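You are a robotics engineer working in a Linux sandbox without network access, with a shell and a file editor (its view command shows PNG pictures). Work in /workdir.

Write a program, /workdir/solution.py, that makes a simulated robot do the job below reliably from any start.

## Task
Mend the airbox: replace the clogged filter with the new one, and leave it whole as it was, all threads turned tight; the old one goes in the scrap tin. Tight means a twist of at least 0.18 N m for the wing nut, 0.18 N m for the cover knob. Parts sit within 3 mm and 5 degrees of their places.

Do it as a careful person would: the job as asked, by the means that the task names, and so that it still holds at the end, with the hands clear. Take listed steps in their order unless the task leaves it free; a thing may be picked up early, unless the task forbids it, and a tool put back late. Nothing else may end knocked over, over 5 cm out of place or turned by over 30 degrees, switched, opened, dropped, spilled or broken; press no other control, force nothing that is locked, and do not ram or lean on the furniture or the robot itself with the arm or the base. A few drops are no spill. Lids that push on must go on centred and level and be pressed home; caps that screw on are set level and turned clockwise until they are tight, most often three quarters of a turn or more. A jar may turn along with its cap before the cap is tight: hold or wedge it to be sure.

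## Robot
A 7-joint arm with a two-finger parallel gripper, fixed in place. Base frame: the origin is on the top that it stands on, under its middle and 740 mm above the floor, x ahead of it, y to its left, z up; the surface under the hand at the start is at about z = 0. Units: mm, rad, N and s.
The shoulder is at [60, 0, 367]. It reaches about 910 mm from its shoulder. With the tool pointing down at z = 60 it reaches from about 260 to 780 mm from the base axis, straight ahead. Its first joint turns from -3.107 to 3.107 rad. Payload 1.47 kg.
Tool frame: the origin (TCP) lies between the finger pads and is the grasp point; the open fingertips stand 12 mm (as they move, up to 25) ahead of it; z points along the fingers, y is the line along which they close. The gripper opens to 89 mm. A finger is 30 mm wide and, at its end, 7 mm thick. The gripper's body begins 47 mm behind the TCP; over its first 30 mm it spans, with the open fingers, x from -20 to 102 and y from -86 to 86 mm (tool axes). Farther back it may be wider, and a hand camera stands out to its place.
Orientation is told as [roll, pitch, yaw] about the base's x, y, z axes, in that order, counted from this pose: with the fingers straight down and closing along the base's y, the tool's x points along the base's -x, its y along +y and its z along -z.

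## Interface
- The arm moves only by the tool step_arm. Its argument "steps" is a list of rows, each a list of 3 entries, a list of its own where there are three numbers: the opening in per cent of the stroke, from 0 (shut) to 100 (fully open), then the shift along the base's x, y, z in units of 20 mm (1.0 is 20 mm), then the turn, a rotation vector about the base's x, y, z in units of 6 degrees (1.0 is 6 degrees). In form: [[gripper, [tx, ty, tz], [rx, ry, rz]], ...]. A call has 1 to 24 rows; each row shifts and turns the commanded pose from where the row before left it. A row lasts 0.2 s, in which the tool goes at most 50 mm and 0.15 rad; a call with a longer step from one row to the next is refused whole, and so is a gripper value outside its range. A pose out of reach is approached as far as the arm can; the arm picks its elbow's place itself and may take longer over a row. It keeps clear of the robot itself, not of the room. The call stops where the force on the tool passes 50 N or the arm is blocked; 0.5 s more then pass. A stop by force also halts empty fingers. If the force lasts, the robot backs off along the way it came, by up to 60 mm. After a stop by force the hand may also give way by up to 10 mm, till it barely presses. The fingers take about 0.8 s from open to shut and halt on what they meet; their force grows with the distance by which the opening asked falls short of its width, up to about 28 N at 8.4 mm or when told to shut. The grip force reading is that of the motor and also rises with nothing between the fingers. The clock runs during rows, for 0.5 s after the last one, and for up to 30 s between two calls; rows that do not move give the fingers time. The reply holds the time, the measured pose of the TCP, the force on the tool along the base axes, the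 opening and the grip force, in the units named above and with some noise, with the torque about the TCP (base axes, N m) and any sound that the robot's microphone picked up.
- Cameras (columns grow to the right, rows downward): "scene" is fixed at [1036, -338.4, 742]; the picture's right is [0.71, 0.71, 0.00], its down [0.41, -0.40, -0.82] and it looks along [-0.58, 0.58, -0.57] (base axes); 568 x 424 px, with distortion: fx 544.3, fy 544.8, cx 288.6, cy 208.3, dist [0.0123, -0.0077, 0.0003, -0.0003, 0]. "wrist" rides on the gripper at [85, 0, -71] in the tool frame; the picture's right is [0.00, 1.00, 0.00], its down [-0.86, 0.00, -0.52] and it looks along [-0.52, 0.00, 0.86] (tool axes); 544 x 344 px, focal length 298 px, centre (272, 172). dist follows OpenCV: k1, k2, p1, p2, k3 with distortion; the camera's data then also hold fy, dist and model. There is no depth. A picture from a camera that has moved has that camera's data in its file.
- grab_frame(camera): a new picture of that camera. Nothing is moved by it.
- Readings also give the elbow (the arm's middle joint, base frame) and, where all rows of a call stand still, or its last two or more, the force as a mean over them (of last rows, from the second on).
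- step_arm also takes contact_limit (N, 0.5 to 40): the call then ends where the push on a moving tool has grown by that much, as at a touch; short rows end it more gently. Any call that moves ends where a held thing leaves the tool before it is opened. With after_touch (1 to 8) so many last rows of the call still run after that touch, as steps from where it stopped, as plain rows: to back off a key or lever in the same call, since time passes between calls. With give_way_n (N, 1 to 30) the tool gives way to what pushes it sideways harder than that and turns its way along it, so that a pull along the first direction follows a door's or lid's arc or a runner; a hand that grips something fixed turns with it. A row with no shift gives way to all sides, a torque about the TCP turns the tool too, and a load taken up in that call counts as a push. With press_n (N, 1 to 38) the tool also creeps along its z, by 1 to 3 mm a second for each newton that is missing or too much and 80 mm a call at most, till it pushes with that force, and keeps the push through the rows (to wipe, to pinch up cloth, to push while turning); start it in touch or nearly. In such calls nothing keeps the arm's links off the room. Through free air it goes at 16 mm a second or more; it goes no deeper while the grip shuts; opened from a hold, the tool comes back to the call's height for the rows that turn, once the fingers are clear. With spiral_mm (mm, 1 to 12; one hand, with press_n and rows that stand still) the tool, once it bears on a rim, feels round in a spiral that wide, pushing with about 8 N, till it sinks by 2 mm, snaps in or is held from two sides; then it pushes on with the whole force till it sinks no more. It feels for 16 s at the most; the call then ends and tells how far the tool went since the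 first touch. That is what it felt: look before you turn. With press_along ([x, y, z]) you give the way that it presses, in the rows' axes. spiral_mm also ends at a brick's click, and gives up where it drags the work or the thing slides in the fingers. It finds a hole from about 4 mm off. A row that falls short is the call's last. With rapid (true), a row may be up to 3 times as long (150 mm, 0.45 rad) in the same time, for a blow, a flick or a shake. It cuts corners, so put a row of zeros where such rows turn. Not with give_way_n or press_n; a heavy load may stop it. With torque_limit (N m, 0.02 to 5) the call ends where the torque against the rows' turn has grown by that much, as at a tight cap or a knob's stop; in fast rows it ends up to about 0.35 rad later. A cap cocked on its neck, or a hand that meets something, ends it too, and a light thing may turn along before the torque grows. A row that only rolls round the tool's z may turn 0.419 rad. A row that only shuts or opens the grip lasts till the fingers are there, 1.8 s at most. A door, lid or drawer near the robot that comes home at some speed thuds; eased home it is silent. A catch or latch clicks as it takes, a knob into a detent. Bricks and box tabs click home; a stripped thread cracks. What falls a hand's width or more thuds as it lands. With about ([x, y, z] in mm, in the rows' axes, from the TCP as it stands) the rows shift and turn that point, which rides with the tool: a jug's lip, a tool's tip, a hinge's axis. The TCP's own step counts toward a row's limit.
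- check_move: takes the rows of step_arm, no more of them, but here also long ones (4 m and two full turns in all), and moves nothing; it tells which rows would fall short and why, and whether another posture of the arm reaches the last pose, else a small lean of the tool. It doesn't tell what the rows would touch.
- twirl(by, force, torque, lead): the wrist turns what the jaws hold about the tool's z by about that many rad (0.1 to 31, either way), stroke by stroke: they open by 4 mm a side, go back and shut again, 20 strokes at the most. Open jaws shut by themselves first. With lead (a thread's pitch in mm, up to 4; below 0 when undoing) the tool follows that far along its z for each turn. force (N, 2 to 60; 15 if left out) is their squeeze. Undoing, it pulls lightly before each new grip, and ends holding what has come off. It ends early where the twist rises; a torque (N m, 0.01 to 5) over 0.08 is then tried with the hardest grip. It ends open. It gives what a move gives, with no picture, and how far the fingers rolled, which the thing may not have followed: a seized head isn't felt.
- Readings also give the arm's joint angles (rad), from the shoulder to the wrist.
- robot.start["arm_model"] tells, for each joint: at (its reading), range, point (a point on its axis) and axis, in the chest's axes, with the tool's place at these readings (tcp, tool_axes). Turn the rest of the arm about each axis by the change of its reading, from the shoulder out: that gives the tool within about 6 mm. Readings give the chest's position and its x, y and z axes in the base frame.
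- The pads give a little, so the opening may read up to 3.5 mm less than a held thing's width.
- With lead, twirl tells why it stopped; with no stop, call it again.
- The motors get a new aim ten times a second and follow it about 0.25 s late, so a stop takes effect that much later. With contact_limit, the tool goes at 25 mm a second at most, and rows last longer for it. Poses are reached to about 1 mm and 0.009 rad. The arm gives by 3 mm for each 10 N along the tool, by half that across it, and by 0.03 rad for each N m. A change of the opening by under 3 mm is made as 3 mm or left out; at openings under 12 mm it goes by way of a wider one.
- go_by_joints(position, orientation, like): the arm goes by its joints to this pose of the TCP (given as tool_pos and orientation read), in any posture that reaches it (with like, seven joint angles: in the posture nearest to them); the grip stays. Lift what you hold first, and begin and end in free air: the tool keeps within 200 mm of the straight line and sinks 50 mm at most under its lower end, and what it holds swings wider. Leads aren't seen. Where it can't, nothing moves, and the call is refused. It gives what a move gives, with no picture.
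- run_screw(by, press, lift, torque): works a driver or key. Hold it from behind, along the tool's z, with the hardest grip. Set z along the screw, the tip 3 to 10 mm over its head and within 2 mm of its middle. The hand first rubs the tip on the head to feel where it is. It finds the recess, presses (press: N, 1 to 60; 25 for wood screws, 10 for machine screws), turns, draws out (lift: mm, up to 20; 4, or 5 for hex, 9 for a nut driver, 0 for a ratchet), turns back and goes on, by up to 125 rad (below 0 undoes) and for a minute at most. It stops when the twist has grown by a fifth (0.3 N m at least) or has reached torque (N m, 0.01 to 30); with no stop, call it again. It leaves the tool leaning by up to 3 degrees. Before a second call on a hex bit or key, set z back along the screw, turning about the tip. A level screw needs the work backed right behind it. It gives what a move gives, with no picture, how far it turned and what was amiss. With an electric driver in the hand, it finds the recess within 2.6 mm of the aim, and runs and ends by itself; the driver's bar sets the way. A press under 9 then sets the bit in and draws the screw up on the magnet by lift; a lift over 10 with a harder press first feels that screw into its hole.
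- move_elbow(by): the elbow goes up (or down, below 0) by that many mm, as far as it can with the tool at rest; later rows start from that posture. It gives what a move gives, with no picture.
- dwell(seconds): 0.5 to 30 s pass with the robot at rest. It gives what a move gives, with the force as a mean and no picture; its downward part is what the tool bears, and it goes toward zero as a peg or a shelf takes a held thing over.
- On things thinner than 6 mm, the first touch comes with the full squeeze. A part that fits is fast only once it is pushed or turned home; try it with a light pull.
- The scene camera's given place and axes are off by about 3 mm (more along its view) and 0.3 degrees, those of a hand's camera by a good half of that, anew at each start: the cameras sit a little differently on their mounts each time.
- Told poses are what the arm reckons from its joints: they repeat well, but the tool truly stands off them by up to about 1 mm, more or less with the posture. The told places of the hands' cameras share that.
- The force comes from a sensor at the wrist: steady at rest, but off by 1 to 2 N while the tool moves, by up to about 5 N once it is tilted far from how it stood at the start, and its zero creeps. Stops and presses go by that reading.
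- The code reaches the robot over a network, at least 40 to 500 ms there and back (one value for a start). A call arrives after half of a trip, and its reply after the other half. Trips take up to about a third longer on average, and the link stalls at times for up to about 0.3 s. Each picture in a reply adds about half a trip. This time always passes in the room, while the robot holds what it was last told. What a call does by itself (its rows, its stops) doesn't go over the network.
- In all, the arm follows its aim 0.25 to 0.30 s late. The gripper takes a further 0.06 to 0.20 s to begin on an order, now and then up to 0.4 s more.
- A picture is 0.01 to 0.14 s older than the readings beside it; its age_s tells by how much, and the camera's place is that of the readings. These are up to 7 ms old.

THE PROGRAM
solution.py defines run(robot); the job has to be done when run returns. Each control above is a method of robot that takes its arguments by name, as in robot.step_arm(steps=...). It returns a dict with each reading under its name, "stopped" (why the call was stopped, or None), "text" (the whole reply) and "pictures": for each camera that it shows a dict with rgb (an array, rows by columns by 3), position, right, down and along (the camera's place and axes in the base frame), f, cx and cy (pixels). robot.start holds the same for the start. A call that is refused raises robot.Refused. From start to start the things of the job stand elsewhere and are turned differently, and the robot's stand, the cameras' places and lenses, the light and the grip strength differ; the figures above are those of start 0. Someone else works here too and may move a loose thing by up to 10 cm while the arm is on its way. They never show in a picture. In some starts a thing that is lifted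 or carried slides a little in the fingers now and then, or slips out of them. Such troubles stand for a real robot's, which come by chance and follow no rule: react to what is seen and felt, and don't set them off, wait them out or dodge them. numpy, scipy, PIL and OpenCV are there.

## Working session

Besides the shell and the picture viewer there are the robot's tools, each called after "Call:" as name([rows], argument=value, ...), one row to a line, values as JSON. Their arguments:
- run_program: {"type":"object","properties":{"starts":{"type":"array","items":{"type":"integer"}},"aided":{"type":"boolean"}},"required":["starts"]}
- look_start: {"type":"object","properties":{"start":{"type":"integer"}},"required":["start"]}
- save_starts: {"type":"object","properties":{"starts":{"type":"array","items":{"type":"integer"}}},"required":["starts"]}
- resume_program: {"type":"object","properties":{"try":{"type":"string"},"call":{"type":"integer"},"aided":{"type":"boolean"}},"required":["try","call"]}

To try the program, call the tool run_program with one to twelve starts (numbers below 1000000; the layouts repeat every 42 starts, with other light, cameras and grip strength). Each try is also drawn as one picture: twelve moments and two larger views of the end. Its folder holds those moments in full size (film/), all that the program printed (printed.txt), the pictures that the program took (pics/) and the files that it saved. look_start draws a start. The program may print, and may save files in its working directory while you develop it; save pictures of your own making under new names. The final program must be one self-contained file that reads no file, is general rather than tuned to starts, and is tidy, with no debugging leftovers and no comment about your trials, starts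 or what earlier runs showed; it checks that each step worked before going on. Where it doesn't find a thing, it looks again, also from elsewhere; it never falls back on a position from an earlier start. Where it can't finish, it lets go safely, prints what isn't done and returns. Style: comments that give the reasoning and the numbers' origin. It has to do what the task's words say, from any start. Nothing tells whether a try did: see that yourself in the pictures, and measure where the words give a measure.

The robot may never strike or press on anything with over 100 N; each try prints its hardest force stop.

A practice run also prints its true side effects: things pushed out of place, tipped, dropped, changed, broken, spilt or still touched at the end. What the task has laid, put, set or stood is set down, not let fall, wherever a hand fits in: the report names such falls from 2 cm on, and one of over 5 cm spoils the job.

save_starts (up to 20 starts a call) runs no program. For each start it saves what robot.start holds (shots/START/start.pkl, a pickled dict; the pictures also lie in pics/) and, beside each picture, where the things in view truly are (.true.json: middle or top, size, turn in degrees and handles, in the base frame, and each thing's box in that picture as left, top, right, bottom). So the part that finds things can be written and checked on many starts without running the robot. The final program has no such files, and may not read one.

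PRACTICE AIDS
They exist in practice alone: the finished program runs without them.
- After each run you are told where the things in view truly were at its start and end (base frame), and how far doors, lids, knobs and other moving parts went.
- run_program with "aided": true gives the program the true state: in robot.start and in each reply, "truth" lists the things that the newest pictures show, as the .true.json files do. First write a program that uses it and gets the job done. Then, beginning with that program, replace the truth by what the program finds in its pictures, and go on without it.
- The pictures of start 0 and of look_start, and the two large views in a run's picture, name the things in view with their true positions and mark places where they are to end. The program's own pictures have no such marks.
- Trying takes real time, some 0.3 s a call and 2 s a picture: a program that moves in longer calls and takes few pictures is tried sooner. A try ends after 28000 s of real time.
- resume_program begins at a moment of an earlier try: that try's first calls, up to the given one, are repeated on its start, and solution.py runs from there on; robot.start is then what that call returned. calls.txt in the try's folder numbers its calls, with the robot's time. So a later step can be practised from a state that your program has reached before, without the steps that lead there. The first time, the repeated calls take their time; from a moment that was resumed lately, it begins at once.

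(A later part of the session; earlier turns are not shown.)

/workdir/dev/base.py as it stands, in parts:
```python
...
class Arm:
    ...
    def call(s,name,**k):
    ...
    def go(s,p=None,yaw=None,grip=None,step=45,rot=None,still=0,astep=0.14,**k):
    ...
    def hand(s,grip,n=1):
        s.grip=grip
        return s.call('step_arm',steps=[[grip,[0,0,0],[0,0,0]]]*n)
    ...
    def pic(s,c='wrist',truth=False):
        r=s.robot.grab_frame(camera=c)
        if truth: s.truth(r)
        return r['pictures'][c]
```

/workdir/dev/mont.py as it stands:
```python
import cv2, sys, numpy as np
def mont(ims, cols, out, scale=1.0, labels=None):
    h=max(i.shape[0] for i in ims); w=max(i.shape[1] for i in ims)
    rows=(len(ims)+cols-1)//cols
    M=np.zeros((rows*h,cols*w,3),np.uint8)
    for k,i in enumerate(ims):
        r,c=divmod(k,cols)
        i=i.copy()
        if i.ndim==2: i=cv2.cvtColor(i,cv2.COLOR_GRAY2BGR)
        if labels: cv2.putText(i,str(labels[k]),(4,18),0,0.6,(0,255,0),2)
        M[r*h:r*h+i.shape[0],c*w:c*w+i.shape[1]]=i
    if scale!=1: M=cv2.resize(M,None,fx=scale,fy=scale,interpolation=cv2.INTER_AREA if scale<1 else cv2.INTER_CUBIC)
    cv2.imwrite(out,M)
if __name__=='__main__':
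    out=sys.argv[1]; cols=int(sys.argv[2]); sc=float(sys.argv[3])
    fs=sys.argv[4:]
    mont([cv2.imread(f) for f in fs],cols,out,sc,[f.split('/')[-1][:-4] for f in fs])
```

View /tmp/a.png

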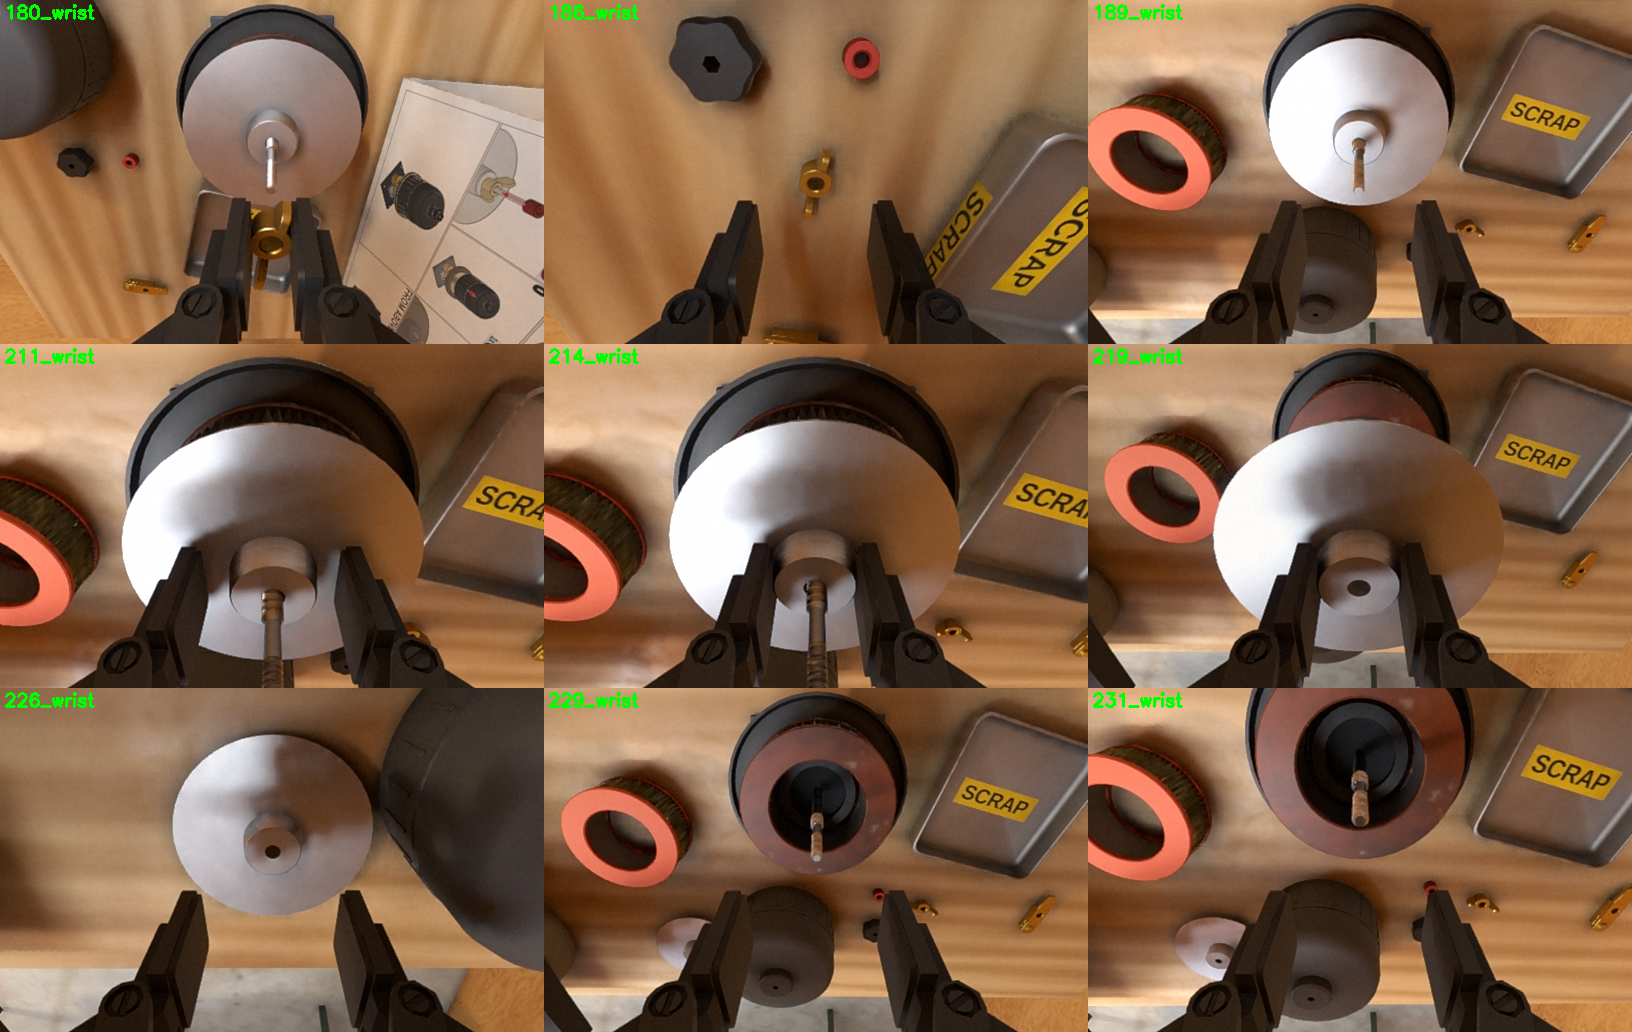

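```bash
cd /workdir; cat > solution.py <<'E'
import sys,time,os; sys.path.insert(0,'/workdir/dev')
from base import *
def T(a,names):
    r=a.robot.grab_frame(camera='wrist')
    for x in r['truth']:
        if x['name'] in names: print('   T',*x.values())
def run(robot):
    a=Arm(robot,50)
    def pose(c,yaw,th,side,z):
        Z=Rot.from_euler('z',yaw)
        return np.r_[c,z]+Z.apply([4,side*43.3,0]), Z*Rot.from_euler('y',th)
    th=np.radians(25); yaw=-2.62
    p,R=pose([480,240],yaw,th,1,230); a.go(p,rot=R); a.pic()
    p,R=pose([480,240],yaw,th,1,150); a.go(p,rot=R,contact_limit=4)
    p,R=pose([480,240],yaw,th,1,112); a.go(p,rot=R,contact_limit=4); a.pic()
    a.hand(0); T(a,['clogged filter']); a.pic('scene')
    p,R=pose([480,240],yaw,th,1,135); a.go(p,rot=R,contact_limit=8); a.call('dwell',seconds=0.5)
    p,R=pose([480,240],yaw,th,1,250); a.go(p,rot=R,step=15); T(a,['clogged filter'])
    p,R=pose([676,208],yaw,th,1,250); a.go(p,rot=R,step=30)
    p,R=pose([676,208],yaw,th,1,90); a.go(p,rot=R,step=30); T(a,['clogged filter'])
    p,R=pose([676,208],yaw,th,1,40); a.go(p,rot=R,contact_limit=4)
    a.hand(50)
    p,R=pose([676,208],yaw,th,1,250); a.go(p,rot=R); T(a,['clogged filter'])
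    a.go([480,240,230],-2.62); a.pic()
    a.go([480,180,210],-1.57); a.pic()
    a.go([480,60,150],rot=Rot.from_euler('z',-1.57)*Rot.from_euler('y',-0.0)); a.pic()
    a.go([480,60,250],-1.57)
    a.go([274,178,250],-1.57)
    a.go([274,178,150],-1.57); a.pic()
    p,R=pose([274,178],yaw,th,1,110); a.go(p,rot=R); a.pic()
    p,R=pose([274,178],yaw,th,1,46); a.go(p,rot=R,contact_limit=4)
    a.hand(0)
    p,R=pose([274,178],yaw,th,1,250); a.go(p,rot=R,step=30); T(a,['new filter'])
    p,R=pose([480,240],yaw,th,1,250); a.go(p,rot=R,step=30)
    p,R=pose([480,240],yaw,th,1,140); a.go(p,rot=R,step=20);  T(a,['new filter'])
    p,R=pose([480,240],yaw,th,1,100); a.go(p,rot=R,contact_limit=4)
    a.hand(50)
    p,R=pose([480,240],yaw,th,1,230); a.go(p,rot=R); T(a,['new filter'])
E
```

```text
(no output)
```

Call:
resume_program(try="008_start0", call=204, aided=true)

```text
start 0: the program ran to its end; ended at 552 s after 42 calls; force stops 0; side effects: none; picture: runs/009_start0/film.png
truly, at the start (base frame, mm): new filter middle [274.0, 178.0, 23.0], turned -163.0 degrees; airbox cover middle [480.0, 240.0, 117.0], turned 0.0 degrees; cover knob middle [480.0, 240.0, 178.0], turned 0.0 degrees; air scrap top [676.0, 208.0, 4.0], turned -16.0 degrees
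truly, at the end (base frame, mm): new filter middle [481.0, 239.0, 89.0], turned -163.0 degrees; filter lid middle [300.0, -20.0, 12.0], turned 0.0 degrees; stud seal middle [560.0, 80.0, 6.0], turned 0.0 degrees; airbox cover middle [431.0, 20.0, 51.0], turned 0.0 degrees; wing nut middle [621.0, 60.0, 10.0], turned 164.0 degrees; cover knob middle [560.0, 20.0, 10.0], turned 0.0 degrees; clogged filter middle [675.0, 208.0, 27.0], turned 0.0 degrees; air scrap top [676.0, 208.0, 4.0], turned -16.0 degrees; scrap tin middle [676.0, 208.0, 14.0], turned -16.0 degrees; leaflet middle [686.0, 446.0, 133.0], turned -5.0 degrees; rocker arm middle [780.0, 48.0, 7.0], turned -12.0 degrees
50.3] | o:[0.0,0.436,-2.62] | mF:[-0.23,0.04,1.88] | T:[-0.06,0.05,-0.03] | w:45.0 | g:0.0 q7 0.475
521 step_  p:[693.7,168.6,249.4] | o:[0.005,0.435,-2.62] | F:[-0.4,0.0,1.7] | T:[-0.05,0.04,-0.02] | w:45.0 | g:0.0 q7 0.248
   T clogged filter [675.0, 208.0, 27.0] [116.0, 116.0, 46.0] 0.0 0 [4.0, 50.0]
523 step_  p:[479.7,240.0,230.5] | o:[0.004,0.002,-2.623] | F:[0.0,0.3,0.2] | T:[-0.03,0.0,-0.01] | w:45.0 | g:0.1 q7 0.443
526 step_  p:[480.1,180.5,210.1] | o:[-0.003,0.002,-1.566] | F:[0.1,0.3,-0.2] | T:[-0.04,0.01,0.0] | w:45.0 | g:0.1 q7 -0.559
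527 step_  p:[479.4,59.3,149.4] | o:[-0.002,0.002,-1.572] | F:[0.1,0.3,0.0] | T:[-0.04,0.03,-0.01] | w:45.0 | g:0.1 q7 -0.717
528 step_  p:[480.9,59.9,250.2] | o:[0.002,-0.005,-1.571] | F:[0.1,-0.2,0.0] | T:[0.02,0.01,-0.01] | w:45.0 | g:0.0 q7 -0.824
530 step_  p:[273.1,178.1,250.3] | o:[0.002,-0.002,-1.569] | F:[0.1,0.1,-0.1] | T:[-0.01,0.01,0.0] | w:45.0 | g:0.1 q7 -0.319
532 step_  p:[274.8,177.6,149.8] | o:[-0.003,-0.004,-1.571] | F:[-0.1,0.5,-0.2] | T:[-0.07,0.01,0.0] | w:45.0 | g:0.0 q7 -0.293
535 step_  p:[291.9,139.8,110.7] | o:[-0.005,0.442,-2.623] | F:[-0.2,0.0,1.8] | T:[-0.07,0.08,-0.01] | w:45.0 | g:0.1 q7 1.702
538 step_ contact_limit=4 p:[292.7,138.3,45.7] | o:[0.008,0.436,-2.615] | F:[-0.3,-0.2,1.8] | T:[-0.03,0.06,0.0] | w:45.0 | g:0.1 q7 1.78
540 step_  p:[292.0,138.7,45.8] | o:[0.01,0.436,-2.613] | mF:[-0.27,-0.06,1.96] | T:[-0.09,0.06,-0.02] | w:26.0 | g:27.7 q7 1.78
542 step_  p:[290.6,137.9,249.9] | o:[0.0,0.436,-2.622] | F:[0.0,0.0,0.7] | T:[-0.1,0.07,-0.02] | w:26.0 | g:27.6 q7 2.135
   T new filter [273.0, 178.0, 228.0] [116.0, 116.0, 46.0] -163.0 1 [204.0, 251.0]
545 step_  p:[499.9,200.7,250.1] | o:[-0.009,0.438,-2.625] | F:[-0.2,0.1,1.1] | T:[-0.11,0.05,-0.02] | w:26.0 | g:28.2 q7 2.234
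547 step_  p:[497.2,200.0,140.1] | o:[0.005,0.436,-2.62] | F:[-0.8,-0.2,1.1] | T:[-0.07,-0.02,-0.03] | w:26.0 | g:27.9 q7 1.672
   T new filter [478.0, 240.0, 118.0] [116.0, 116.0, 46.0] -163.0 0 [94.0, 141.0]
549 step_ contact_limit=4 p:[497.4,201.6,126.9] | o:[0.002,0.436,-2.621] | F:[0.3,0.1,1.7] | T:[-0.08,0.1,-0.04] | w:26.0 | g:28.1 | stopped in row 1:TOUCH q7 1.504
550 step_  p:[498.1,200.5,127.0] | o:[0.002,0.436,-2.621] | mF:[-0.14,-0.06,1.81] | T:[-0.04,0.05,-0.02] | w:44.0 | g:0.1 q7 1.504
551 step_  p:[496.7,200.7,229.4] | o:[0.0,0.438,-2.622] | F:[-0.2,0.5,1.8] | T:[-0.13,0.08,-0.03] | w:44.0 | g:0.0 q7 2.169
   T new filter [481.0, 239.0, 89.0] [116.0, 116.0, 46.0] -163.0 0 [66.0, 112.0]
```

```bash
cd /workdir; d=$(ls -d runs/* | tail -1); cut -c1-170 $d/printed.txt | head -12;  python3 dev/mont.py /tmp/a.png 3 1.0 $(ls $d/pics/*wrist.png | tail -14 | sed -n '2p;4p;6p;7p;8p;9p;10p;12p;14p'); tail -1 $d/calls.txt
```

```text
498 step_  p:[498.8,200.4,230.9] | o:[0.004,0.434,-2.615] | F:[-0.3,0.6,2.0] | T:[-0.14,0.03,-0.07] | w:44.3 | g:0.0 q7 0.38
502 step_ contact_limit=4 p:[498.1,200.4,149.6] | o:[0.005,0.436,-2.621] | F:[-0.2,0.0,1.7] | T:[-0.06,0.06,-0.01] | w:44.0 | g:0.1 q7 0.962
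504 step_ contact_limit=4 p:[498.1,200.2,112.2] | o:[-0.005,0.436,-2.623] | F:[-0.5,-0.2,1.7] | T:[-0.05,0.05,-0.01] | w:44.0 | g:0.0 q7 1.255
506 step_  p:[498.1,200.1,112.4] | o:[-0.004,0.436,-2.621] | mF:[-0.39,-0.33,2.12] | T:[-0.11,0.07,-0.02] | w:26.7 | g:27.9 q7 1.257
   T clogged filter [480.0, 241.0, 90.0] [116.0, 116.0, 46.0] 0.0 1 [66.0, 115.0]
508 step_ contact_limit=8 p:[497.7,200.6,134.1] | o:[0.0,0.436,-2.62] | F:[-0.4,-0.1,0.7] | T:[-0.08,0.02,-0.02] | w:26.7 | g:28.2 q7 1.108
509 dwell seconds=0.5 p:[497.8,200.7,134.0] | o:[0.0,0.436,-2.62] | mF:[-0.29,-0.09,0.75] | T:[-0.08,0.05,-0.01] | w:26.7 | g:27.7 q7 1.11
511 step_  p:[497.5,200.7,251.2] | o:[0.0,0.436,-2.62] | F:[-0.1,0.0,0.6] | T:[-0.09,0.05,-0.02] | w:26.7 | g:27.9 q7 0.511
   T clogged filter [479.0, 241.0, 229.0] [116.0, 116.0, 46.0] 0.0 1 [205.0, 253.0]
513 step_  p:[695.0,168.9,249.2] | o:[-0.002,0.436,-2.62] | F:[-0.4,0.1,0.6] | T:[-0.1,0.02,-0.02] | w:26.7 | g:28.0 q7 0.239
515 step_  p:[695.2,168.2,90.7] | o:[0.0,0.438,-2.618] | F:[-0.2,0.3,1.3] | T:[-0.14,0.1,-0.02] | w:26.7 | g:27.8 q7 0.421
   T clogged filter [676.0, 209.0, 67.0] [116.0, 116.0, 46.0] 0.0 1 [43.0, 92.0]
246 551.4 s grab_frame
```

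View /tmp/a.png

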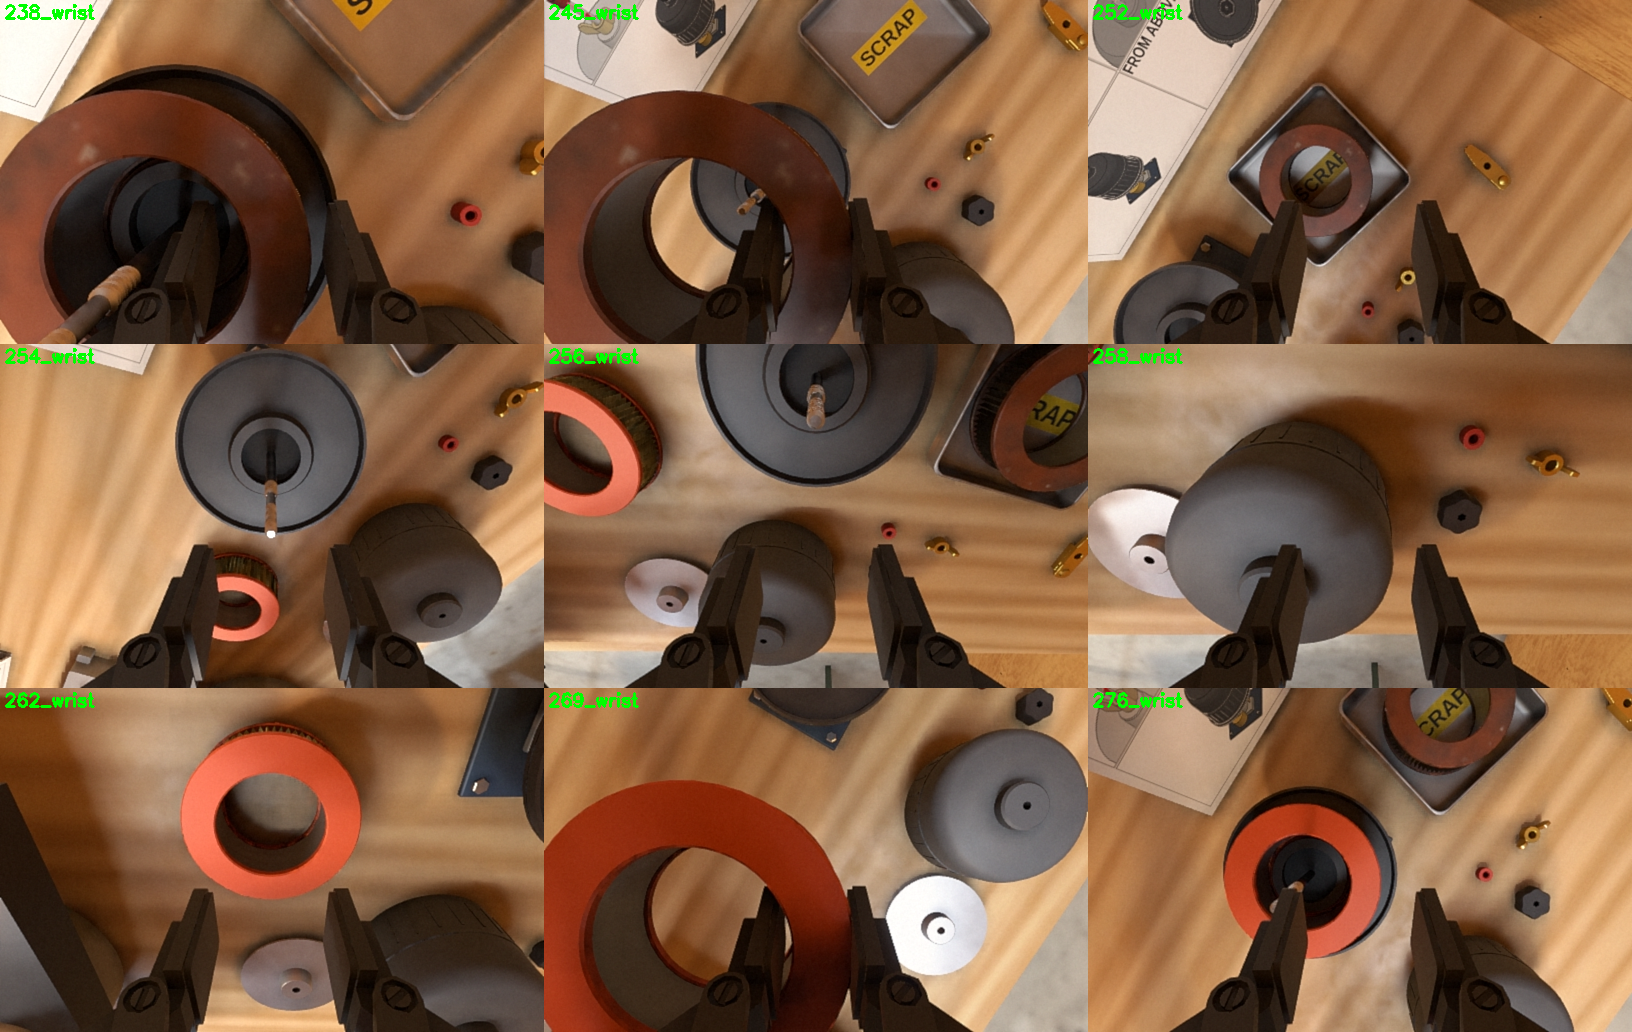

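```bash
cd /workdir; cat > dev/base.py <<'E'
import numpy as np, math
from scipy.spatial.transform import Rotation as Rot
def RZ(y): return Rot.from_euler('z',y)
class Arm:
    def __init__(s,robot,grip=None):
        s.robot=robot; s.last=robot.start; s.grip=100 if grip is None else grip; s.verbose=True
        if 'tool_pos' not in s.last: s.call('dwell',seconds=0.5)
        s.sync()
    def sync(s): s.cp=s.p; s.cr=RZ(s.last['orientation'][2]) if abs(s.last['orientation'][1])<0.02 else s.rot
    @property
    def p(s): return np.array(s.last['tool_pos'],float)
    @property
    def rot(s): return Rot.from_euler('xyz',s.last['orientation'])
    def call(s,name,**k):
        r=getattr(s.robot,name)(**k)
        if 'tool_pos' in r: s.last=r
        if s.verbose:
            skip=('clock','joint angles','elbow','chest position','chest axes','joints allow','contact_force' if 'mean force' in r else 'zzz')
            t=' | '.join(l for l in r['text'].split('\n') if not l.startswith(skip))
            for a,b in (('contact_force','F'),('wrist_torque','T'),('orientation','o'),('tool_pos','p'),('mean force','mF'),('grip_force','g'),('width','w'),(', ',','),(': ',':'),(' | ',' ')): t=t.replace(a,b)
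            t=t.replace("the force on the tool changed by as much as was asked; the commanded pose now lies on the row's line,as far along as the tool got",'TOUCH')
            print(f"{r.get('clock',0):.0f}",name[:2],','.join(f'{a[:5]}={b}' for a,b in k.items() if a!='steps'),t)
        return r
    def go(s,p=None,yaw=None,grip=None,step=45,rot=None,still=0,astep=0.14,**k):
        if grip is not None: s.grip=grip
        p=s.cp if p is None else np.array(p,float)
        if rot is None: rot=s.cr if yaw is None else RZ(yaw)
        d=p-s.cp; w=(rot*s.cr.inv()).as_rotvec()
        n=max(1,math.ceil(np.linalg.norm(d)/step),math.ceil(np.linalg.norm(w)/astep))
        rows=[[s.grip,list(d/n/20),list(np.degrees(w)/n/6)]]*n+[[s.grip,[0,0,0],[0,0,0]]]*still
        p0=s.cp; s.cp=p; s.cr=rot
        while rows:
            r=s.call('step_arm',steps=rows[:24],**k); rows=rows[24:]
            if r['stopped']:
                if np.linalg.norm(d)>0: u=d/np.linalg.norm(d); s.cp=p0+u*((s.p-p0)@u)
                if np.linalg.norm(w)>0.01: s.cr=RZ(s.last['orientation'][2])
                break
        if 'press_n' in k: s.sync()
        return r
    def hand(s,grip,n=1):
        s.grip=grip
        return s.call('step_arm',steps=[[grip,[0,0,0],[0,0,0]]]*n)
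    def T(s,*names):
        r=s.robot.grab_frame(camera='wrist')
        for x in r.get('truth',[]):
            if x['name'] in names: print('   T',*x.values())
    def pic(s,c='wrist'):
        return s.robot.grab_frame(camera=c)['pictures'][c]
E
cat > solution.py <<'E'
import sys,time,os; sys.path.insert(0,'/workdir/dev')
from base import *
def run(robot):
    a=Arm(robot,60); a.verbose=False
    a.go([300,-20,250],-1.57)
    a.go([300,-20,36],contact_limit=4); a.hand(0)
    a.go([300,-20,250]); a.go([480,240,250]); a.verbose=True
    a.go([480,240,225]); a.pic()
    a.go([480,240,130],contact_limit=4); a.T('filter lid')
    a.hand(60); a.go([480,240,250]); a.T('filter lid','new filter'); a.verbose=False
    a.go([621,60,250],np.radians(-16)); a.go([621,60,60]); a.go([621,60,26],contact_limit=4); a.hand(0)
    a.go([621,60,240]); a.go([480,240,240],0); a.verbose=True; a.go([480,240,215]); a.T('wing nut')
    a.go([480,240,150],contact_limit=4);a.T('wing nut')
    z=a.p[2]-1
    for i in range(16):
        a.verbose=False
        if i:
            a.hand(60); a.go([480,240,z],-1.57); a.go([480,240,z],0); a.hand(0)
        a.verbose=True
        z-=0.5
        r=a.go([480,240,z],-np.pi+1e-4,torque_limit=0.1,astep=0.25 if i<11 else 0.08)
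        if i%4==0: a.T('wing nut')
        if r['stopped']: break
    a.T('wing nut')
    for i in range(14):
        r=a.go(rot=RZ(-0.04)*a.cr,still=1)
        if abs(r['wrist_torque'][2])>0.35: break
    a.T('wing nut','filter lid','new filter')
E
```

```text
(no output)
```

Call:
resume_program(try="009_start0", call=245, aided=true)

```text
start 0: the program ran to its end; ended at 685 s after 71 calls; force stops 0; side effects: none; picture: runs/010_start0/film.png
truly, at the start (base frame, mm): new filter middle [274.0, 178.0, 23.0], turned -163.0 degrees; airbox cover middle [480.0, 240.0, 117.0], turned 0.0 degrees; cover knob middle [480.0, 240.0, 178.0], turned 0.0 degrees; air scrap top [676.0, 208.0, 4.0], turned -16.0 degrees
truly, at the end (base frame, mm): new filter middle [481.0, 239.0, 89.0], turned -163.0 degrees; filter lid middle [481.0, 240.0, 117.0], turned 0.0 degrees; stud seal middle [560.0, 80.0, 6.0], turned 0.0 degrees; airbox cover middle [431.0, 20.0, 51.0], turned 0.0 degrees; wing nut middle [249.0, 289.0, 10.0], turned -8.0 degrees; cover knob middle [560.0, 20.0, 10.0], turned 0.0 degrees; clogged filter middle [675.0, 208.0, 27.0], turned 0.0 degrees; scrap tin middle [676.0, 208.0, 14.0], turned -16.0 degrees; leaflet middle [686.0, 446.0, 133.0], turned -5.0 degrees; rocker arm middle [780.0, 48.0, 7.0], turned -12.0 degrees
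117] F:[0.1,0.3,-0.3] T:[-0.04,0.02,0.01] w:0.0 g:22.8
620 st torqu=0.1 p:[477.8,244.0,204.4] o:[0.002,-0.002,3.119] F:[0.2,0.5,0.5] T:[-0.01,0.09,-0.01] w:0.0 g:22.6
633 st torqu=0.1 p:[477.4,244.2,204.4] o:[0.003,-0.003,3.114] F:[0.2,0.3,-0.3] T:[-0.04,0.04,0.01] w:0.0 g:22.6
646 st torqu=0.1 p:[477.3,243.7,204.4] o:[0.002,-0.002,3.117] F:[-0.9,0.1,2.3] T:[-0.01,0.06,0.01] w:0.0 g:22.5
   T wing nut [249.0, 289.0, 10.0] [40.0, 17.0, 19.0] -8.0 0 [0.0, 19.0]
659 st torqu=0.1 p:[477.9,243.1,204.3] o:[-0.002,-0.007,3.114] F:[0.3,-0.6,0.5] T:[0.0,0.01,0.01] w:0.0 g:22.4
669 st torqu=0.1 p:[478.0,243.7,204.4] o:[-0.003,0.0,-0.564] F:[0.3,0.2,0.2] T:[-0.06,0.03,0.01] w:0.0 g:22.7 stopped in row 4:the held thing left the tool; the commanded pose is now the measured one
   T wing nut [249.0, 289.0, 10.0] [40.0, 17.0, 19.0] -8.0 0 [0.0, 19.0]
670 st  p:[478.1,243.2,204.4] o:[-0.003,0.0,-0.602] F:[0.0,0.2,-0.1] T:[-0.02,0.02,0.01] w:0.0 g:23.2
672 st  p:[478.2,243.2,204.4] o:[-0.004,0.0,-0.648] F:[0.2,0.4,0.1] T:[-0.05,0.01,0.01] w:0.0 g:22.9
673 st  p:[478.1,243.3,204.4] o:[-0.002,0.0,-0.682] F:[0.2,0.2,-0.2] T:[-0.03,0.02,0.01] w:0.0 g:22.8
674 st  p:[478.2,243.2,204.4] o:[-0.003,0.0,-0.728] F:[0.4,0.1,-0.1] T:[0.0,0.03,0.01] w:0.0 g:22.6
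675 st  p:[478.2,243.2,204.4] o:[-0.004,0.0,-0.763] F:[0.3,0.3,0.1] T:[-0.01,0.02,0.01] w:0.0 g:23.1
676 st  p:[478.2,243.3,204.4] o:[-0.002,0.0,-0.803] F:[0.1,0.2,0.0] T:[-0.01,0.02,0.01] w:0.0 g:22.9
677 st  p:[478.2,243.4,204.4] o:[-0.002,0.0,-0.846] F:[0.3,0.2,-0.3] T:[-0.03,0.05,0.01] w:0.0 g:22.8
678 st  p:[478.3,243.4,204.5] o:[-0.002,0.0,-0.885] F:[0.2,0.0,-0.2] T:[0.0,0.02,0.01] w:0.0 g:22.8
679 st  p:[478.3,243.4,204.4] o:[-0.002,-0.001,-0.92] F:[0.1,0.4,-0.1] T:[-0.05,0.02,0.01] w:0.0 g:22.7
680 st  p:[478.2,243.4,204.4] o:[-0.002,0.0,-0.96] F:[0.0,0.1,0.4] T:[0.01,0.03,0.01] w:0.0 g:22.8
681 st  p:[478.3,243.4,204.4] o:[-0.002,0.0,-1.007] F:[0.1,0.1,-0.3] T:[-0.02,0.01,0.01] w:0.0 g:22.5
682 st  p:[478.4,243.4,204.4] o:[-0.002,0.0,-1.042] F:[0.4,0.2,0.7] T:[0.03,-0.01,0.01] w:0.0 g:22.3
683 st  p:[478.5,243.4,204.4] o:[-0.001,0.0,-1.087] F:[0.1,0.1,-0.3] T:[-0.01,0.01,0.01] w:0.0 g:22.9
684 st  p:[478.5,243.4,204.4] o:[-0.002,0.0,-1.122] F:[0.3,0.2,-0.1] T:[-0.03,0.03,0.0] w:0.0 g:22.5
   T new filter [481.0, 239.0, 89.0] [116.0, 116.0, 46.0] -163.0 0 [66.0, 112.0]
   T filter lid [481.0, 240.0, 117.0] [120.0, 120.0, 23.0] 0.0 0 [105.0, 128.0]
   T wing nut [249.0, 289.0, 10.0] [40.0, 17.0, 19.0] -8.0 0 [0.0, 19.0]
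```

```bash
cd /workdir; d=$(ls -d runs/* | tail -1); cut -c1-170 $d/printed.txt | head -22; tail -1 $d/calls.txt
```

```text
570 st  p:[481.1,240.2,225.5] o:[0.0,-0.004,-1.566] F:[0.2,0.4,-0.7] T:[-0.05,0.03,0.0] w:34.1 g:27.5
575 st conta=4 p:[480.8,240.0,141.4] o:[0.0,-0.004,-1.566] F:[-0.2,-0.1,-0.2] T:[0.03,0.02,0.02] w:34.1 g:27.5 stopped in row 3:TOUCH
   T filter lid [481.0, 240.0, 117.0] [120.0, 120.0, 23.0] 0.0 0 [105.0, 128.0]
576 st  p:[480.8,240.0,141.3] o:[0.0,-0.004,-1.566] mF:[-0.01,-0.03,-0.03] T:[0.0,0.02,0.01] w:53.3 g:0.0
577 st  p:[480.1,239.9,250.1] o:[0.0,-0.004,-1.566] F:[0.0,0.2,-0.2] T:[-0.02,0.01,0.0] w:53.3 g:0.0
   T new filter [481.0, 239.0, 89.0] [116.0, 116.0, 46.0] -163.0 0 [66.0, 112.0]
   T filter lid [481.0, 240.0, 117.0] [120.0, 120.0, 23.0] 0.0 0 [105.0, 128.0]
590 st  p:[477.6,243.2,215.6] o:[-0.003,-0.004,-0.021] F:[0.2,0.0,-0.4] T:[0.0,0.03,0.01] w:16.7 g:28.0
   T wing nut [481.0, 243.0, 199.0] [40.0, 17.0, 19.0] 180.0 0 [190.0, 209.0]
592 st conta=4 p:[477.6,243.4,205.4] o:[-0.005,-0.004,-0.021] F:[-0.5,-1.1,0.4] T:[-0.06,0.03,0.0] w:16.7 g:27.5 stopped in row 1:TOUCH
   T wing nut [481.0, 243.0, 189.0] [40.0, 17.0, 19.0] 180.0 0 [180.0, 199.0]
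595 st torqu=0.1 p:[477.7,243.3,205.4] o:[0.0,-0.002,3.119] F:[0.4,0.9,2.5] T:[-0.02,-0.01,0.01] w:16.7 g:27.5
   T wing nut [474.0, 243.0, 190.0] [40.0, 17.0, 19.0] 7.0 1 [180.0, 199.0]
608 st torqu=0.1 p:[477.9,243.5,204.6] o:[-0.002,-0.005,3.117] F:[0.1,0.3,-0.3] T:[-0.04,0.02,0.01] w:0.0 g:22.8
620 st torqu=0.1 p:[477.8,244.0,204.4] o:[0.002,-0.002,3.119] F:[0.2,0.5,0.5] T:[-0.01,0.09,-0.01] w:0.0 g:22.6
633 st torqu=0.1 p:[477.4,244.2,204.4] o:[0.003,-0.003,3.114] F:[0.2,0.3,-0.3] T:[-0.04,0.04,0.01] w:0.0 g:22.6
646 st torqu=0.1 p:[477.3,243.7,204.4] o:[0.002,-0.002,3.117] F:[-0.9,0.1,2.3] T:[-0.01,0.06,0.01] w:0.0 g:22.5
   T wing nut [249.0, 289.0, 10.0] [40.0, 17.0, 19.0] -8.0 0 [0.0, 19.0]
659 st torqu=0.1 p:[477.9,243.1,204.3] o:[-0.002,-0.007,3.114] F:[0.3,-0.6,0.5] T:[0.0,0.01,0.01] w:0.0 g:22.4
669 st torqu=0.1 p:[478.0,243.7,204.4] o:[-0.003,0.0,-0.564] F:[0.3,0.2,0.2] T:[-0.06,0.03,0.01] w:0.0 g:22.7 stopped in row 4:the held thing left the tool; the commanded
   T wing nut [249.0, 289.0, 10.0] [40.0, 17.0, 19.0] -8.0 0 [0.0, 19.0]
670 st  p:[478.1,243.2,204.4] o:[-0.003,0.0,-0.602] F:[0.0,0.2,-0.1] T:[-0.02,0.02,0.01] w:0.0 g:23.2
316 684.6 s grab_frame
```

```bash
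cd /workdir; sed -n 254,262p runs/010_start0/calls.txt | tr '\n' ';'; cat > solution.py <<'E'
import sys,time,os; sys.path.insert(0,'/workdir/dev')
from base import *
def run(robot):
    a=Arm(robot,60)
    a.go([621,60,250],np.radians(-16)); a.go([621,60,60]); a.go([621,60,26],contact_limit=4); a.T('wing nut'); a.hand(0); a.T('wing nut')
    a.go([621,60,240]); a.T('wing nut'); a.go([480,240,240],0); a.go([480,240,215]); a.T('wing nut')
E
```

```text
254 574.8 s grab_frame;255 575.9 s step_arm;256 577.3 s step_arm;257 577.5 s grab_frame;258 580.2 s step_arm;259 582.0 s step_arm;260 584.0 s step_arm;261 585.4 s step_arm;262 587.2 s step_arm;
```

Call:
resume_program(try="010_start0", call=257, aided=true)

```text
start 0: the program ran to its end; ended at 592 s after 11 calls; force stops 0; side effects: air nut is still touched; picture: runs/011_start0/film.png
truly, at the start (base frame, mm): new filter middle [274.0, 178.0, 23.0], turned -163.0 degrees; airbox cover middle [480.0, 240.0, 117.0], turned 0.0 degrees; cover knob middle [480.0, 240.0, 178.0], turned 0.0 degrees; air scrap top [676.0, 208.0, 4.0], turned -16.0 degrees
truly, at the end (base frame, mm): new filter middle [481.0, 239.0, 89.0], turned -163.0 degrees; filter lid middle [481.0, 240.0, 117.0], turned 0.0 degrees; stud seal middle [560.0, 80.0, 6.0], turned 0.0 degrees; airbox cover middle [431.0, 20.0, 51.0], turned 0.0 degrees; wing nut middle [480.0, 240.0, 199.0], turned 180.0 degrees; cover knob middle [560.0, 20.0, 10.0], turned 0.0 degrees; clogged filter middle [675.0, 208.0, 27.0], turned 0.0 degrees; scrap tin middle [676.0, 208.0, 14.0], turned -16.0 degrees; leaflet middle [686.0, 446.0, 133.0], turned -5.0 degrees; rocker arm middle [780.0, 48.0, 7.0], turned -12.0 degrees
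581 st  p:[620.3,59.8,249.8] o:[0.0,-0.011,-0.274] F:[0.0,0.1,-0.1] T:[-0.02,0.0,0.0] w:53.3 g:0.0
583 st  p:[621.6,60.5,59.9] o:[0.004,-0.002,-0.274] F:[0.1,0.0,0.0] T:[-0.02,0.01,0.01] w:53.3 g:0.2
585 st conta=4 p:[620.8,60.3,25.7] o:[0.004,-0.002,-0.274] F:[0.0,0.1,0.0] T:[-0.02,0.0,0.01] w:53.3 g:0.1
   T wing nut [621.0, 60.0, 10.0] [40.0, 17.0, 19.0] 164.0 0 [0.0, 19.0]
586 st  p:[620.9,60.4,26.0] o:[0.004,-0.002,-0.274] mF:[0.07,0.11,-0.13] T:[-0.01,0.01,0.0] w:16.7 g:27.6
   T wing nut [621.0, 60.0, 10.0] [40.0, 17.0, 19.0] 164.0 0 [0.0, 19.0]
588 st  p:[621.0,59.9,241.0] o:[0.0,-0.005,-0.278] F:[0.3,0.6,0.0] T:[-0.08,0.05,0.0] w:16.7 g:28.0
   T wing nut [621.0, 59.0, 224.0] [40.0, 17.0, 19.0] 164.0 0 [215.0, 234.0]
591 st  p:[480.1,239.4,239.7] o:[-0.002,-0.007,0.0] F:[0.0,0.1,-0.3] T:[-0.03,0.0,0.0] w:16.7 g:28.1
592 st  p:[480.6,239.7,215.3] o:[0.0,-0.007,0.002] F:[0.1,0.1,-0.4] T:[-0.01,0.02,0.01] w:16.7 g:28.5
   T wing nut [480.0, 240.0, 199.0] [40.0, 17.0, 19.0] 180.0 0 [189.0, 208.0]
```

```bash
cd /workdir; cat > solution.py <<'E'
import sys,time,os; sys.path.insert(0,'/workdir/dev')
from base import *
def run(robot):
    print(robot.start['text'], robot.start['stopped'])
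    a=Arm(robot,60); a.hand(60)
E
```

```text
(no output)
```

Call:
resume_program(try="010_start0", call=258, aided=true)

```text
start 0: the program ran to its end; ended at 581 s after 1 calls; force stops 0; side effects: none; picture: runs/012_start0/film.png
truly, at the start (base frame, mm): new filter middle [274.0, 178.0, 23.0], turned -163.0 degrees; airbox cover middle [480.0, 240.0, 117.0], turned 0.0 degrees; cover knob middle [480.0, 240.0, 178.0], turned 0.0 degrees; air scrap top [676.0, 208.0, 4.0], turned -16.0 degrees
truly, at the end (base frame, mm): new filter middle [481.0, 239.0, 89.0], turned -163.0 degrees; filter lid middle [481.0, 240.0, 117.0], turned 0.0 degrees; stud seal middle [560.0, 80.0, 6.0], turned 0.0 degrees; airbox cover middle [431.0, 20.0, 51.0], turned 0.0 degrees; wing nut middle [621.0, 60.0, 10.0], turned 164.0 degrees; cover knob middle [560.0, 20.0, 10.0], turned 0.0 degrees; clogged filter middle [675.0, 208.0, 27.0], turned 0.0 degrees; air scrap top [676.0, 208.0, 4.0], turned -16.0 degrees; scrap tin middle [676.0, 208.0, 14.0], turned -16.0 degrees; rocker arm middle [780.0, 48.0, 7.0], turned -12.0 degrees; leaflet middle [686.0, 446.0, 133.0], turned -5.0 degrees
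clock: 580.2
tool_pos: [618.0, 64.1, 250.1]
orientation: [-0.005, -0.003, -0.293]
contact_force: [0.3, 1.1, 0.1]
wrist_torque: [-0.15, 0.05, -0.01]
width: 53.3
grip_force: 0.0
joint angles: [-2.868, -1.278, 2.021, 0.445, -2.103, -1.651, 0.168]
elbow: [349.1, 31.9, 429.9]
out of reach, approached as far as the arm can: row 10 (row 10: joint 6 at its end (1 is at the shoulder); short by 4.0 mm and 0.017 rad)
joints allow a turn about the tool's z of: [2.967, -3.316]
chest position: [0.0, 0.1, 366.8]
chest axes: [[1.0, -0.0001, 0.0], [0.0001, 1.0, 0.0], [0.0, 0.0, 1.0]] None
581 st  p:[618.5,63.6,250.0] o:[-0.004,-0.005,-0.298] mF:[0.1,0.23,-0.15] T:[-0.04,0.01,0.0] w:53.3 g:0.0
```

```bash
cd /workdir
cat > solution.py <<'E'
import sys,time,os; sys.path.insert(0,'/workdir/dev')
from base import *
def run(robot):
    a=Arm(robot,0)
    a.go([450,100,400])
    r=a.call('go_by_joints',position=[450,100,400],orientation=[0,0,-1.05],like=[0.25,0,0,2.0,0,1.1,-1.8]); print(r['joint angles']); a.sync()
    a.go([480,240,400],-1.05); print(a.last['joint angles']);a.sync()
    a.go([480,240,215]); a.T('wing nut')
    a.go([480,240,150],contact_limit=4);a.T('wing nut')
    z=a.p[2]-1
    if z>170: return
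    for i in range(16):
        a.verbose=False
        if i:
            a.hand(60); a.go([480,240,z],-2.6); a.go([480,240,z],-1.05); a.hand(0)
        a.verbose=True
        z-=0.5
        r=a.go([480,240,z],-1.05-np.pi+1e-4,torque_limit=0.1,astep=0.35 if i<11 else 0.08)
        if i%4==0: a.T('wing nut'); print(a.last['joint angles'])
        if r['stopped']: break
    a.T('wing nut')
    for i in range(14):
        r=a.go(rot=RZ(-0.04)*a.cr,still=1)
        if abs(r['wrist_torque'][2])>0.35: break
    a.T('wing nut','filter lid','new filter')
E
```

```text
(no output)
```

Call:
resume_program(try="011_start0", call=267, aided=true)

```text
start 0: the program crashed; ended at 594 s after 2 calls; force stops 0; side effects: air nut is still touched; picture: runs/013_start0/film.png
truly, at the start (base frame, mm): new filter middle [274.0, 178.0, 23.0], turned -163.0 degrees; airbox cover middle [480.0, 240.0, 117.0], turned 0.0 degrees; cover knob middle [480.0, 240.0, 178.0], turned 0.0 degrees; air scrap top [676.0, 208.0, 4.0], turned -16.0 degrees
truly, at the end (base frame, mm): new filter middle [481.0, 239.0, 89.0], turned -163.0 degrees; filter lid middle [481.0, 240.0, 117.0], turned 0.0 degrees; stud seal middle [560.0, 80.0, 6.0], turned 0.0 degrees; airbox cover middle [431.0, 20.0, 51.0], turned 0.0 degrees; wing nut middle [450.0, 100.0, 383.0], turned 172.0 degrees; cover knob middle [560.0, 20.0, 10.0], turned 0.0 degrees; clogged filter middle [675.0, 208.0, 27.0], turned 0.0 degrees; air scrap top [676.0, 208.0, 4.0], turned -16.0 degrees
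593 st  p:[449.9,100.8,399.4] o:[-0.002,-0.002,0.003] F:[0.1,0.3,-0.6] T:[-0.03,0.02,0.01] w:16.7 g:28.0
Traceback (most recent call last):
  File "solution.py", line 6, in run
    r=a.call('go_by_joints',position=[450,100,400],orientation=[0,0,-1.05],like=[0.25,0,0,2.0,0,1.1,-1.8]); print(r['joint angles']); a.sync()
  File "/workdir/dev/base.py", line 15, in call
    r=getattr(s.robot,name)(**k)
Refused: it found no way there; nothing moved
```

```bash
cd /workdir; d=$(ls -d runs/* | tail -1); cut -c1-170 $d/printed.txt | head -14; tail -1 $d/calls.txt
```

```text
593 st  p:[449.9,100.8,399.4] o:[-0.002,-0.002,0.003] F:[0.1,0.3,-0.6] T:[-0.03,0.02,0.01] w:16.7 g:28.0
Traceback (most recent call last):
  File "solution.py", line 6, in run
    r=a.call('go_by_joints',position=[450,100,400],orientation=[0,0,-1.05],like=[0.25,0,0,2.0,0,1.1,-1.8]); print(r['joint angles']); a.sync()
  File "/workdir/dev/base.py", line 15, in call
    r=getattr(s.robot,name)(**k)
268 593.4 s step_arm
```

```bash
cd /workdir; cat > solution.py <<'E'
import sys,time,os; sys.path.insert(0,'/workdir/dev')
from base import *
def run(robot):
    a=Arm(robot,0); a.cp=np.array([480,240,215.]); a.cr=RZ(0)
    a.go([480,240,215],1.2); a.T('wing nut')
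    a.go([480,240,150],contact_limit=4);a.T('wing nut')
    z=a.p[2]-1
    if z>170: return
    for i in range(16):
        a.verbose=False
        if i:
            a.hand(60); a.go([480,240,z],0); a.go([480,240,z],1.2); a.hand(0)
        a.verbose=True
        z-=0.5
        r=a.go([480,240,z],1.2-np.pi+1e-4,torque_limit=0.1,astep=0.35 if i<11 else 0.08)
        if i%4==0: a.T('wing nut'); print(a.last['joint angles'])
        if r['stopped']: break
    a.T('wing nut')
    for i in range(14):
        r=a.go(rot=RZ(-0.04)*a.cr,still=1)
        if abs(r['wrist_torque'][2])>0.35: break
    a.T('wing nut','filter lid','new filter')
E
```

```text
(no output)
```

Call:
resume_program(try="011_start0", call=267, aided=true)

```text
start 0: the program ran to its end; ended at 737 s after 74 calls; force stops 0; side effects: air lid is still touched; air nut is still touched; picture: runs/014_start0/film.png
truly, at the start (base frame, mm): new filter middle [274.0, 178.0, 23.0], turned -163.0 degrees; airbox cover middle [480.0, 240.0, 117.0], turned 0.0 degrees; cover knob middle [480.0, 240.0, 178.0], turned 0.0 degrees; air scrap top [676.0, 208.0, 4.0], turned -16.0 degrees
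truly, at the end (base frame, mm): new filter middle [480.0, 239.0, 89.0], turned -163.0 degrees; filter lid middle [479.0, 240.0, 117.0], turned -1.0 degrees; stud seal middle [560.0, 80.0, 6.0], turned 0.0 degrees; airbox cover middle [431.0, 20.0, 51.0], turned 0.0 degrees; wing nut middle [480.0, 240.0, 138.0], turned 27.0 degrees; cover knob middle [560.0, 20.0, 10.0], turned 0.0 degrees; clogged filter middle [675.0, 208.0, 27.0], turned 0.0 degrees; scrap tin middle [676.0, 208.0, 14.0], turned -16.0 degrees; leaflet middle [686.0, 446.0, 133.0], turned -5.0 degrees
1
672 st torqu=0.1 p:[480.0,240.1,154.2] o:[-0.002,0.0,-1.935] F:[-3.1,-1.7,-0.1] T:[-0.02,0.01,0.04] w:16.4 g:28.0
683 st torqu=0.1 p:[480.2,240.7,153.3] o:[0.0,0.0,-1.934] F:[-3.3,1.0,0.1] T:[-0.06,-0.03,0.05] w:16.4 g:28.3
695 st torqu=0.1 p:[479.8,240.0,153.4] o:[-0.002,0.0,-1.939] F:[-4.0,-1.6,2.0] T:[-0.05,-0.04,0.04] w:16.4 g:27.6
   T wing nut [480.0, 240.0, 139.0] [40.0, 17.0, 19.0] 56.0 0 [130.0, 149.0]
[-1.92, -1.279, 1.763, 1.583, -1.866, -1.386, 1.634]
708 st torqu=0.1 p:[479.6,239.6,153.4] o:[-0.002,0.0,-1.928] F:[-3.2,-1.6,4.4] T:[-0.01,0.02,0.06] w:16.4 g:28.5
721 st torqu=0.1 p:[479.7,239.7,153.4] o:[0.0,0.0,-1.873] F:[0.2,0.5,0.7] T:[-0.03,0.0,0.02] w:16.4 g:27.9 stopped in row 9:the torque grew by the amount asked; the commanded pose is now the measured one
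   T wing nut [480.0, 240.0, 138.0] [40.0, 17.0, 19.0] 59.0 0 [129.0, 148.0]
722 st  p:[479.7,239.7,153.4] o:[0.0,0.0,-1.913] F:[0.4,0.5,0.2] T:[-0.07,-0.03,0.05] w:16.4 g:27.7
724 st  p:[479.6,239.7,153.4] o:[0.0,0.0,-1.955] F:[0.7,0.3,0.0] T:[-0.04,0.0,0.03] w:16.4 g:28.3
725 st  p:[479.6,239.8,153.4] o:[0.0,0.0,-1.991] F:[0.4,-0.2,-0.1] T:[0.04,0.09,0.0] w:16.4 g:28.2
726 st  p:[479.6,239.8,153.4] o:[0.0,0.0,-2.035] F:[-0.4,0.2,0.2] T:[0.02,0.02,0.0] w:16.4 g:28.0
727 st  p:[479.6,239.8,153.4] o:[0.0,0.0,-2.07] F:[-0.2,0.7,0.0] T:[-0.04,-0.02,0.04] w:16.4 g:28.2
728 st  p:[479.6,239.8,153.4] o:[0.0,0.0,-2.11] F:[-0.7,0.7,0.0] T:[-0.11,-0.06,0.05] w:16.4 g:28.1
729 st  p:[479.5,239.8,153.4] o:[0.0,0.0,-2.154] F:[-0.1,-0.2,-0.1] T:[0.06,0.06,-0.01] w:16.4 g:27.9
730 st  p:[479.5,239.8,153.4] o:[0.0,0.0,-2.189] F:[0.0,0.7,-0.1] T:[-0.09,-0.05,0.05] w:16.4 g:28.0
731 st  p:[479.5,239.8,153.4] o:[0.0,0.0,-2.236] F:[0.4,0.8,0.1] T:[-0.12,-0.02,0.05] w:16.4 g:28.2
732 st  p:[479.5,239.8,153.4] o:[0.0,0.0,-2.271] F:[0.5,-0.4,-0.1] T:[0.04,0.06,0.0] w:16.4 g:28.5
733 st  p:[479.5,239.9,153.4] o:[0.0,0.0,-2.309] F:[0.2,-0.2,0.0] T:[0.06,0.07,-0.01] w:16.4 g:27.9
734 st  p:[479.4,239.9,153.4] o:[0.0,0.0,-2.354] F:[-0.3,0.6,0.2] T:[-0.1,-0.06,0.05] w:16.4 g:27.7
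735 st  p:[479.4,239.9,153.4] o:[0.0,0.0,-2.389] F:[-0.3,0.5,0.0] T:[-0.01,-0.01,0.01] w:16.4 g:27.7
736 st  p:[479.4,239.9,153.4] o:[0.0,0.0,-2.432] F:[0.0,0.2,0.0] T:[-0.04,0.03,0.03] w:16.4 g:28.0
   T new filter [480.0, 239.0, 89.0] [116.0, 116.0, 46.0] -163.0 0 [66.0, 112.0]
   T filter lid [479.0, 240.0, 117.0] [120.0, 120.0, 23.0] -1.0 0 [105.0, 128.0]
   T wing nut [480.0, 240.0, 138.0] [40.0, 17.0, 19.0] 27.0 0 [129.0, 148.0]
```

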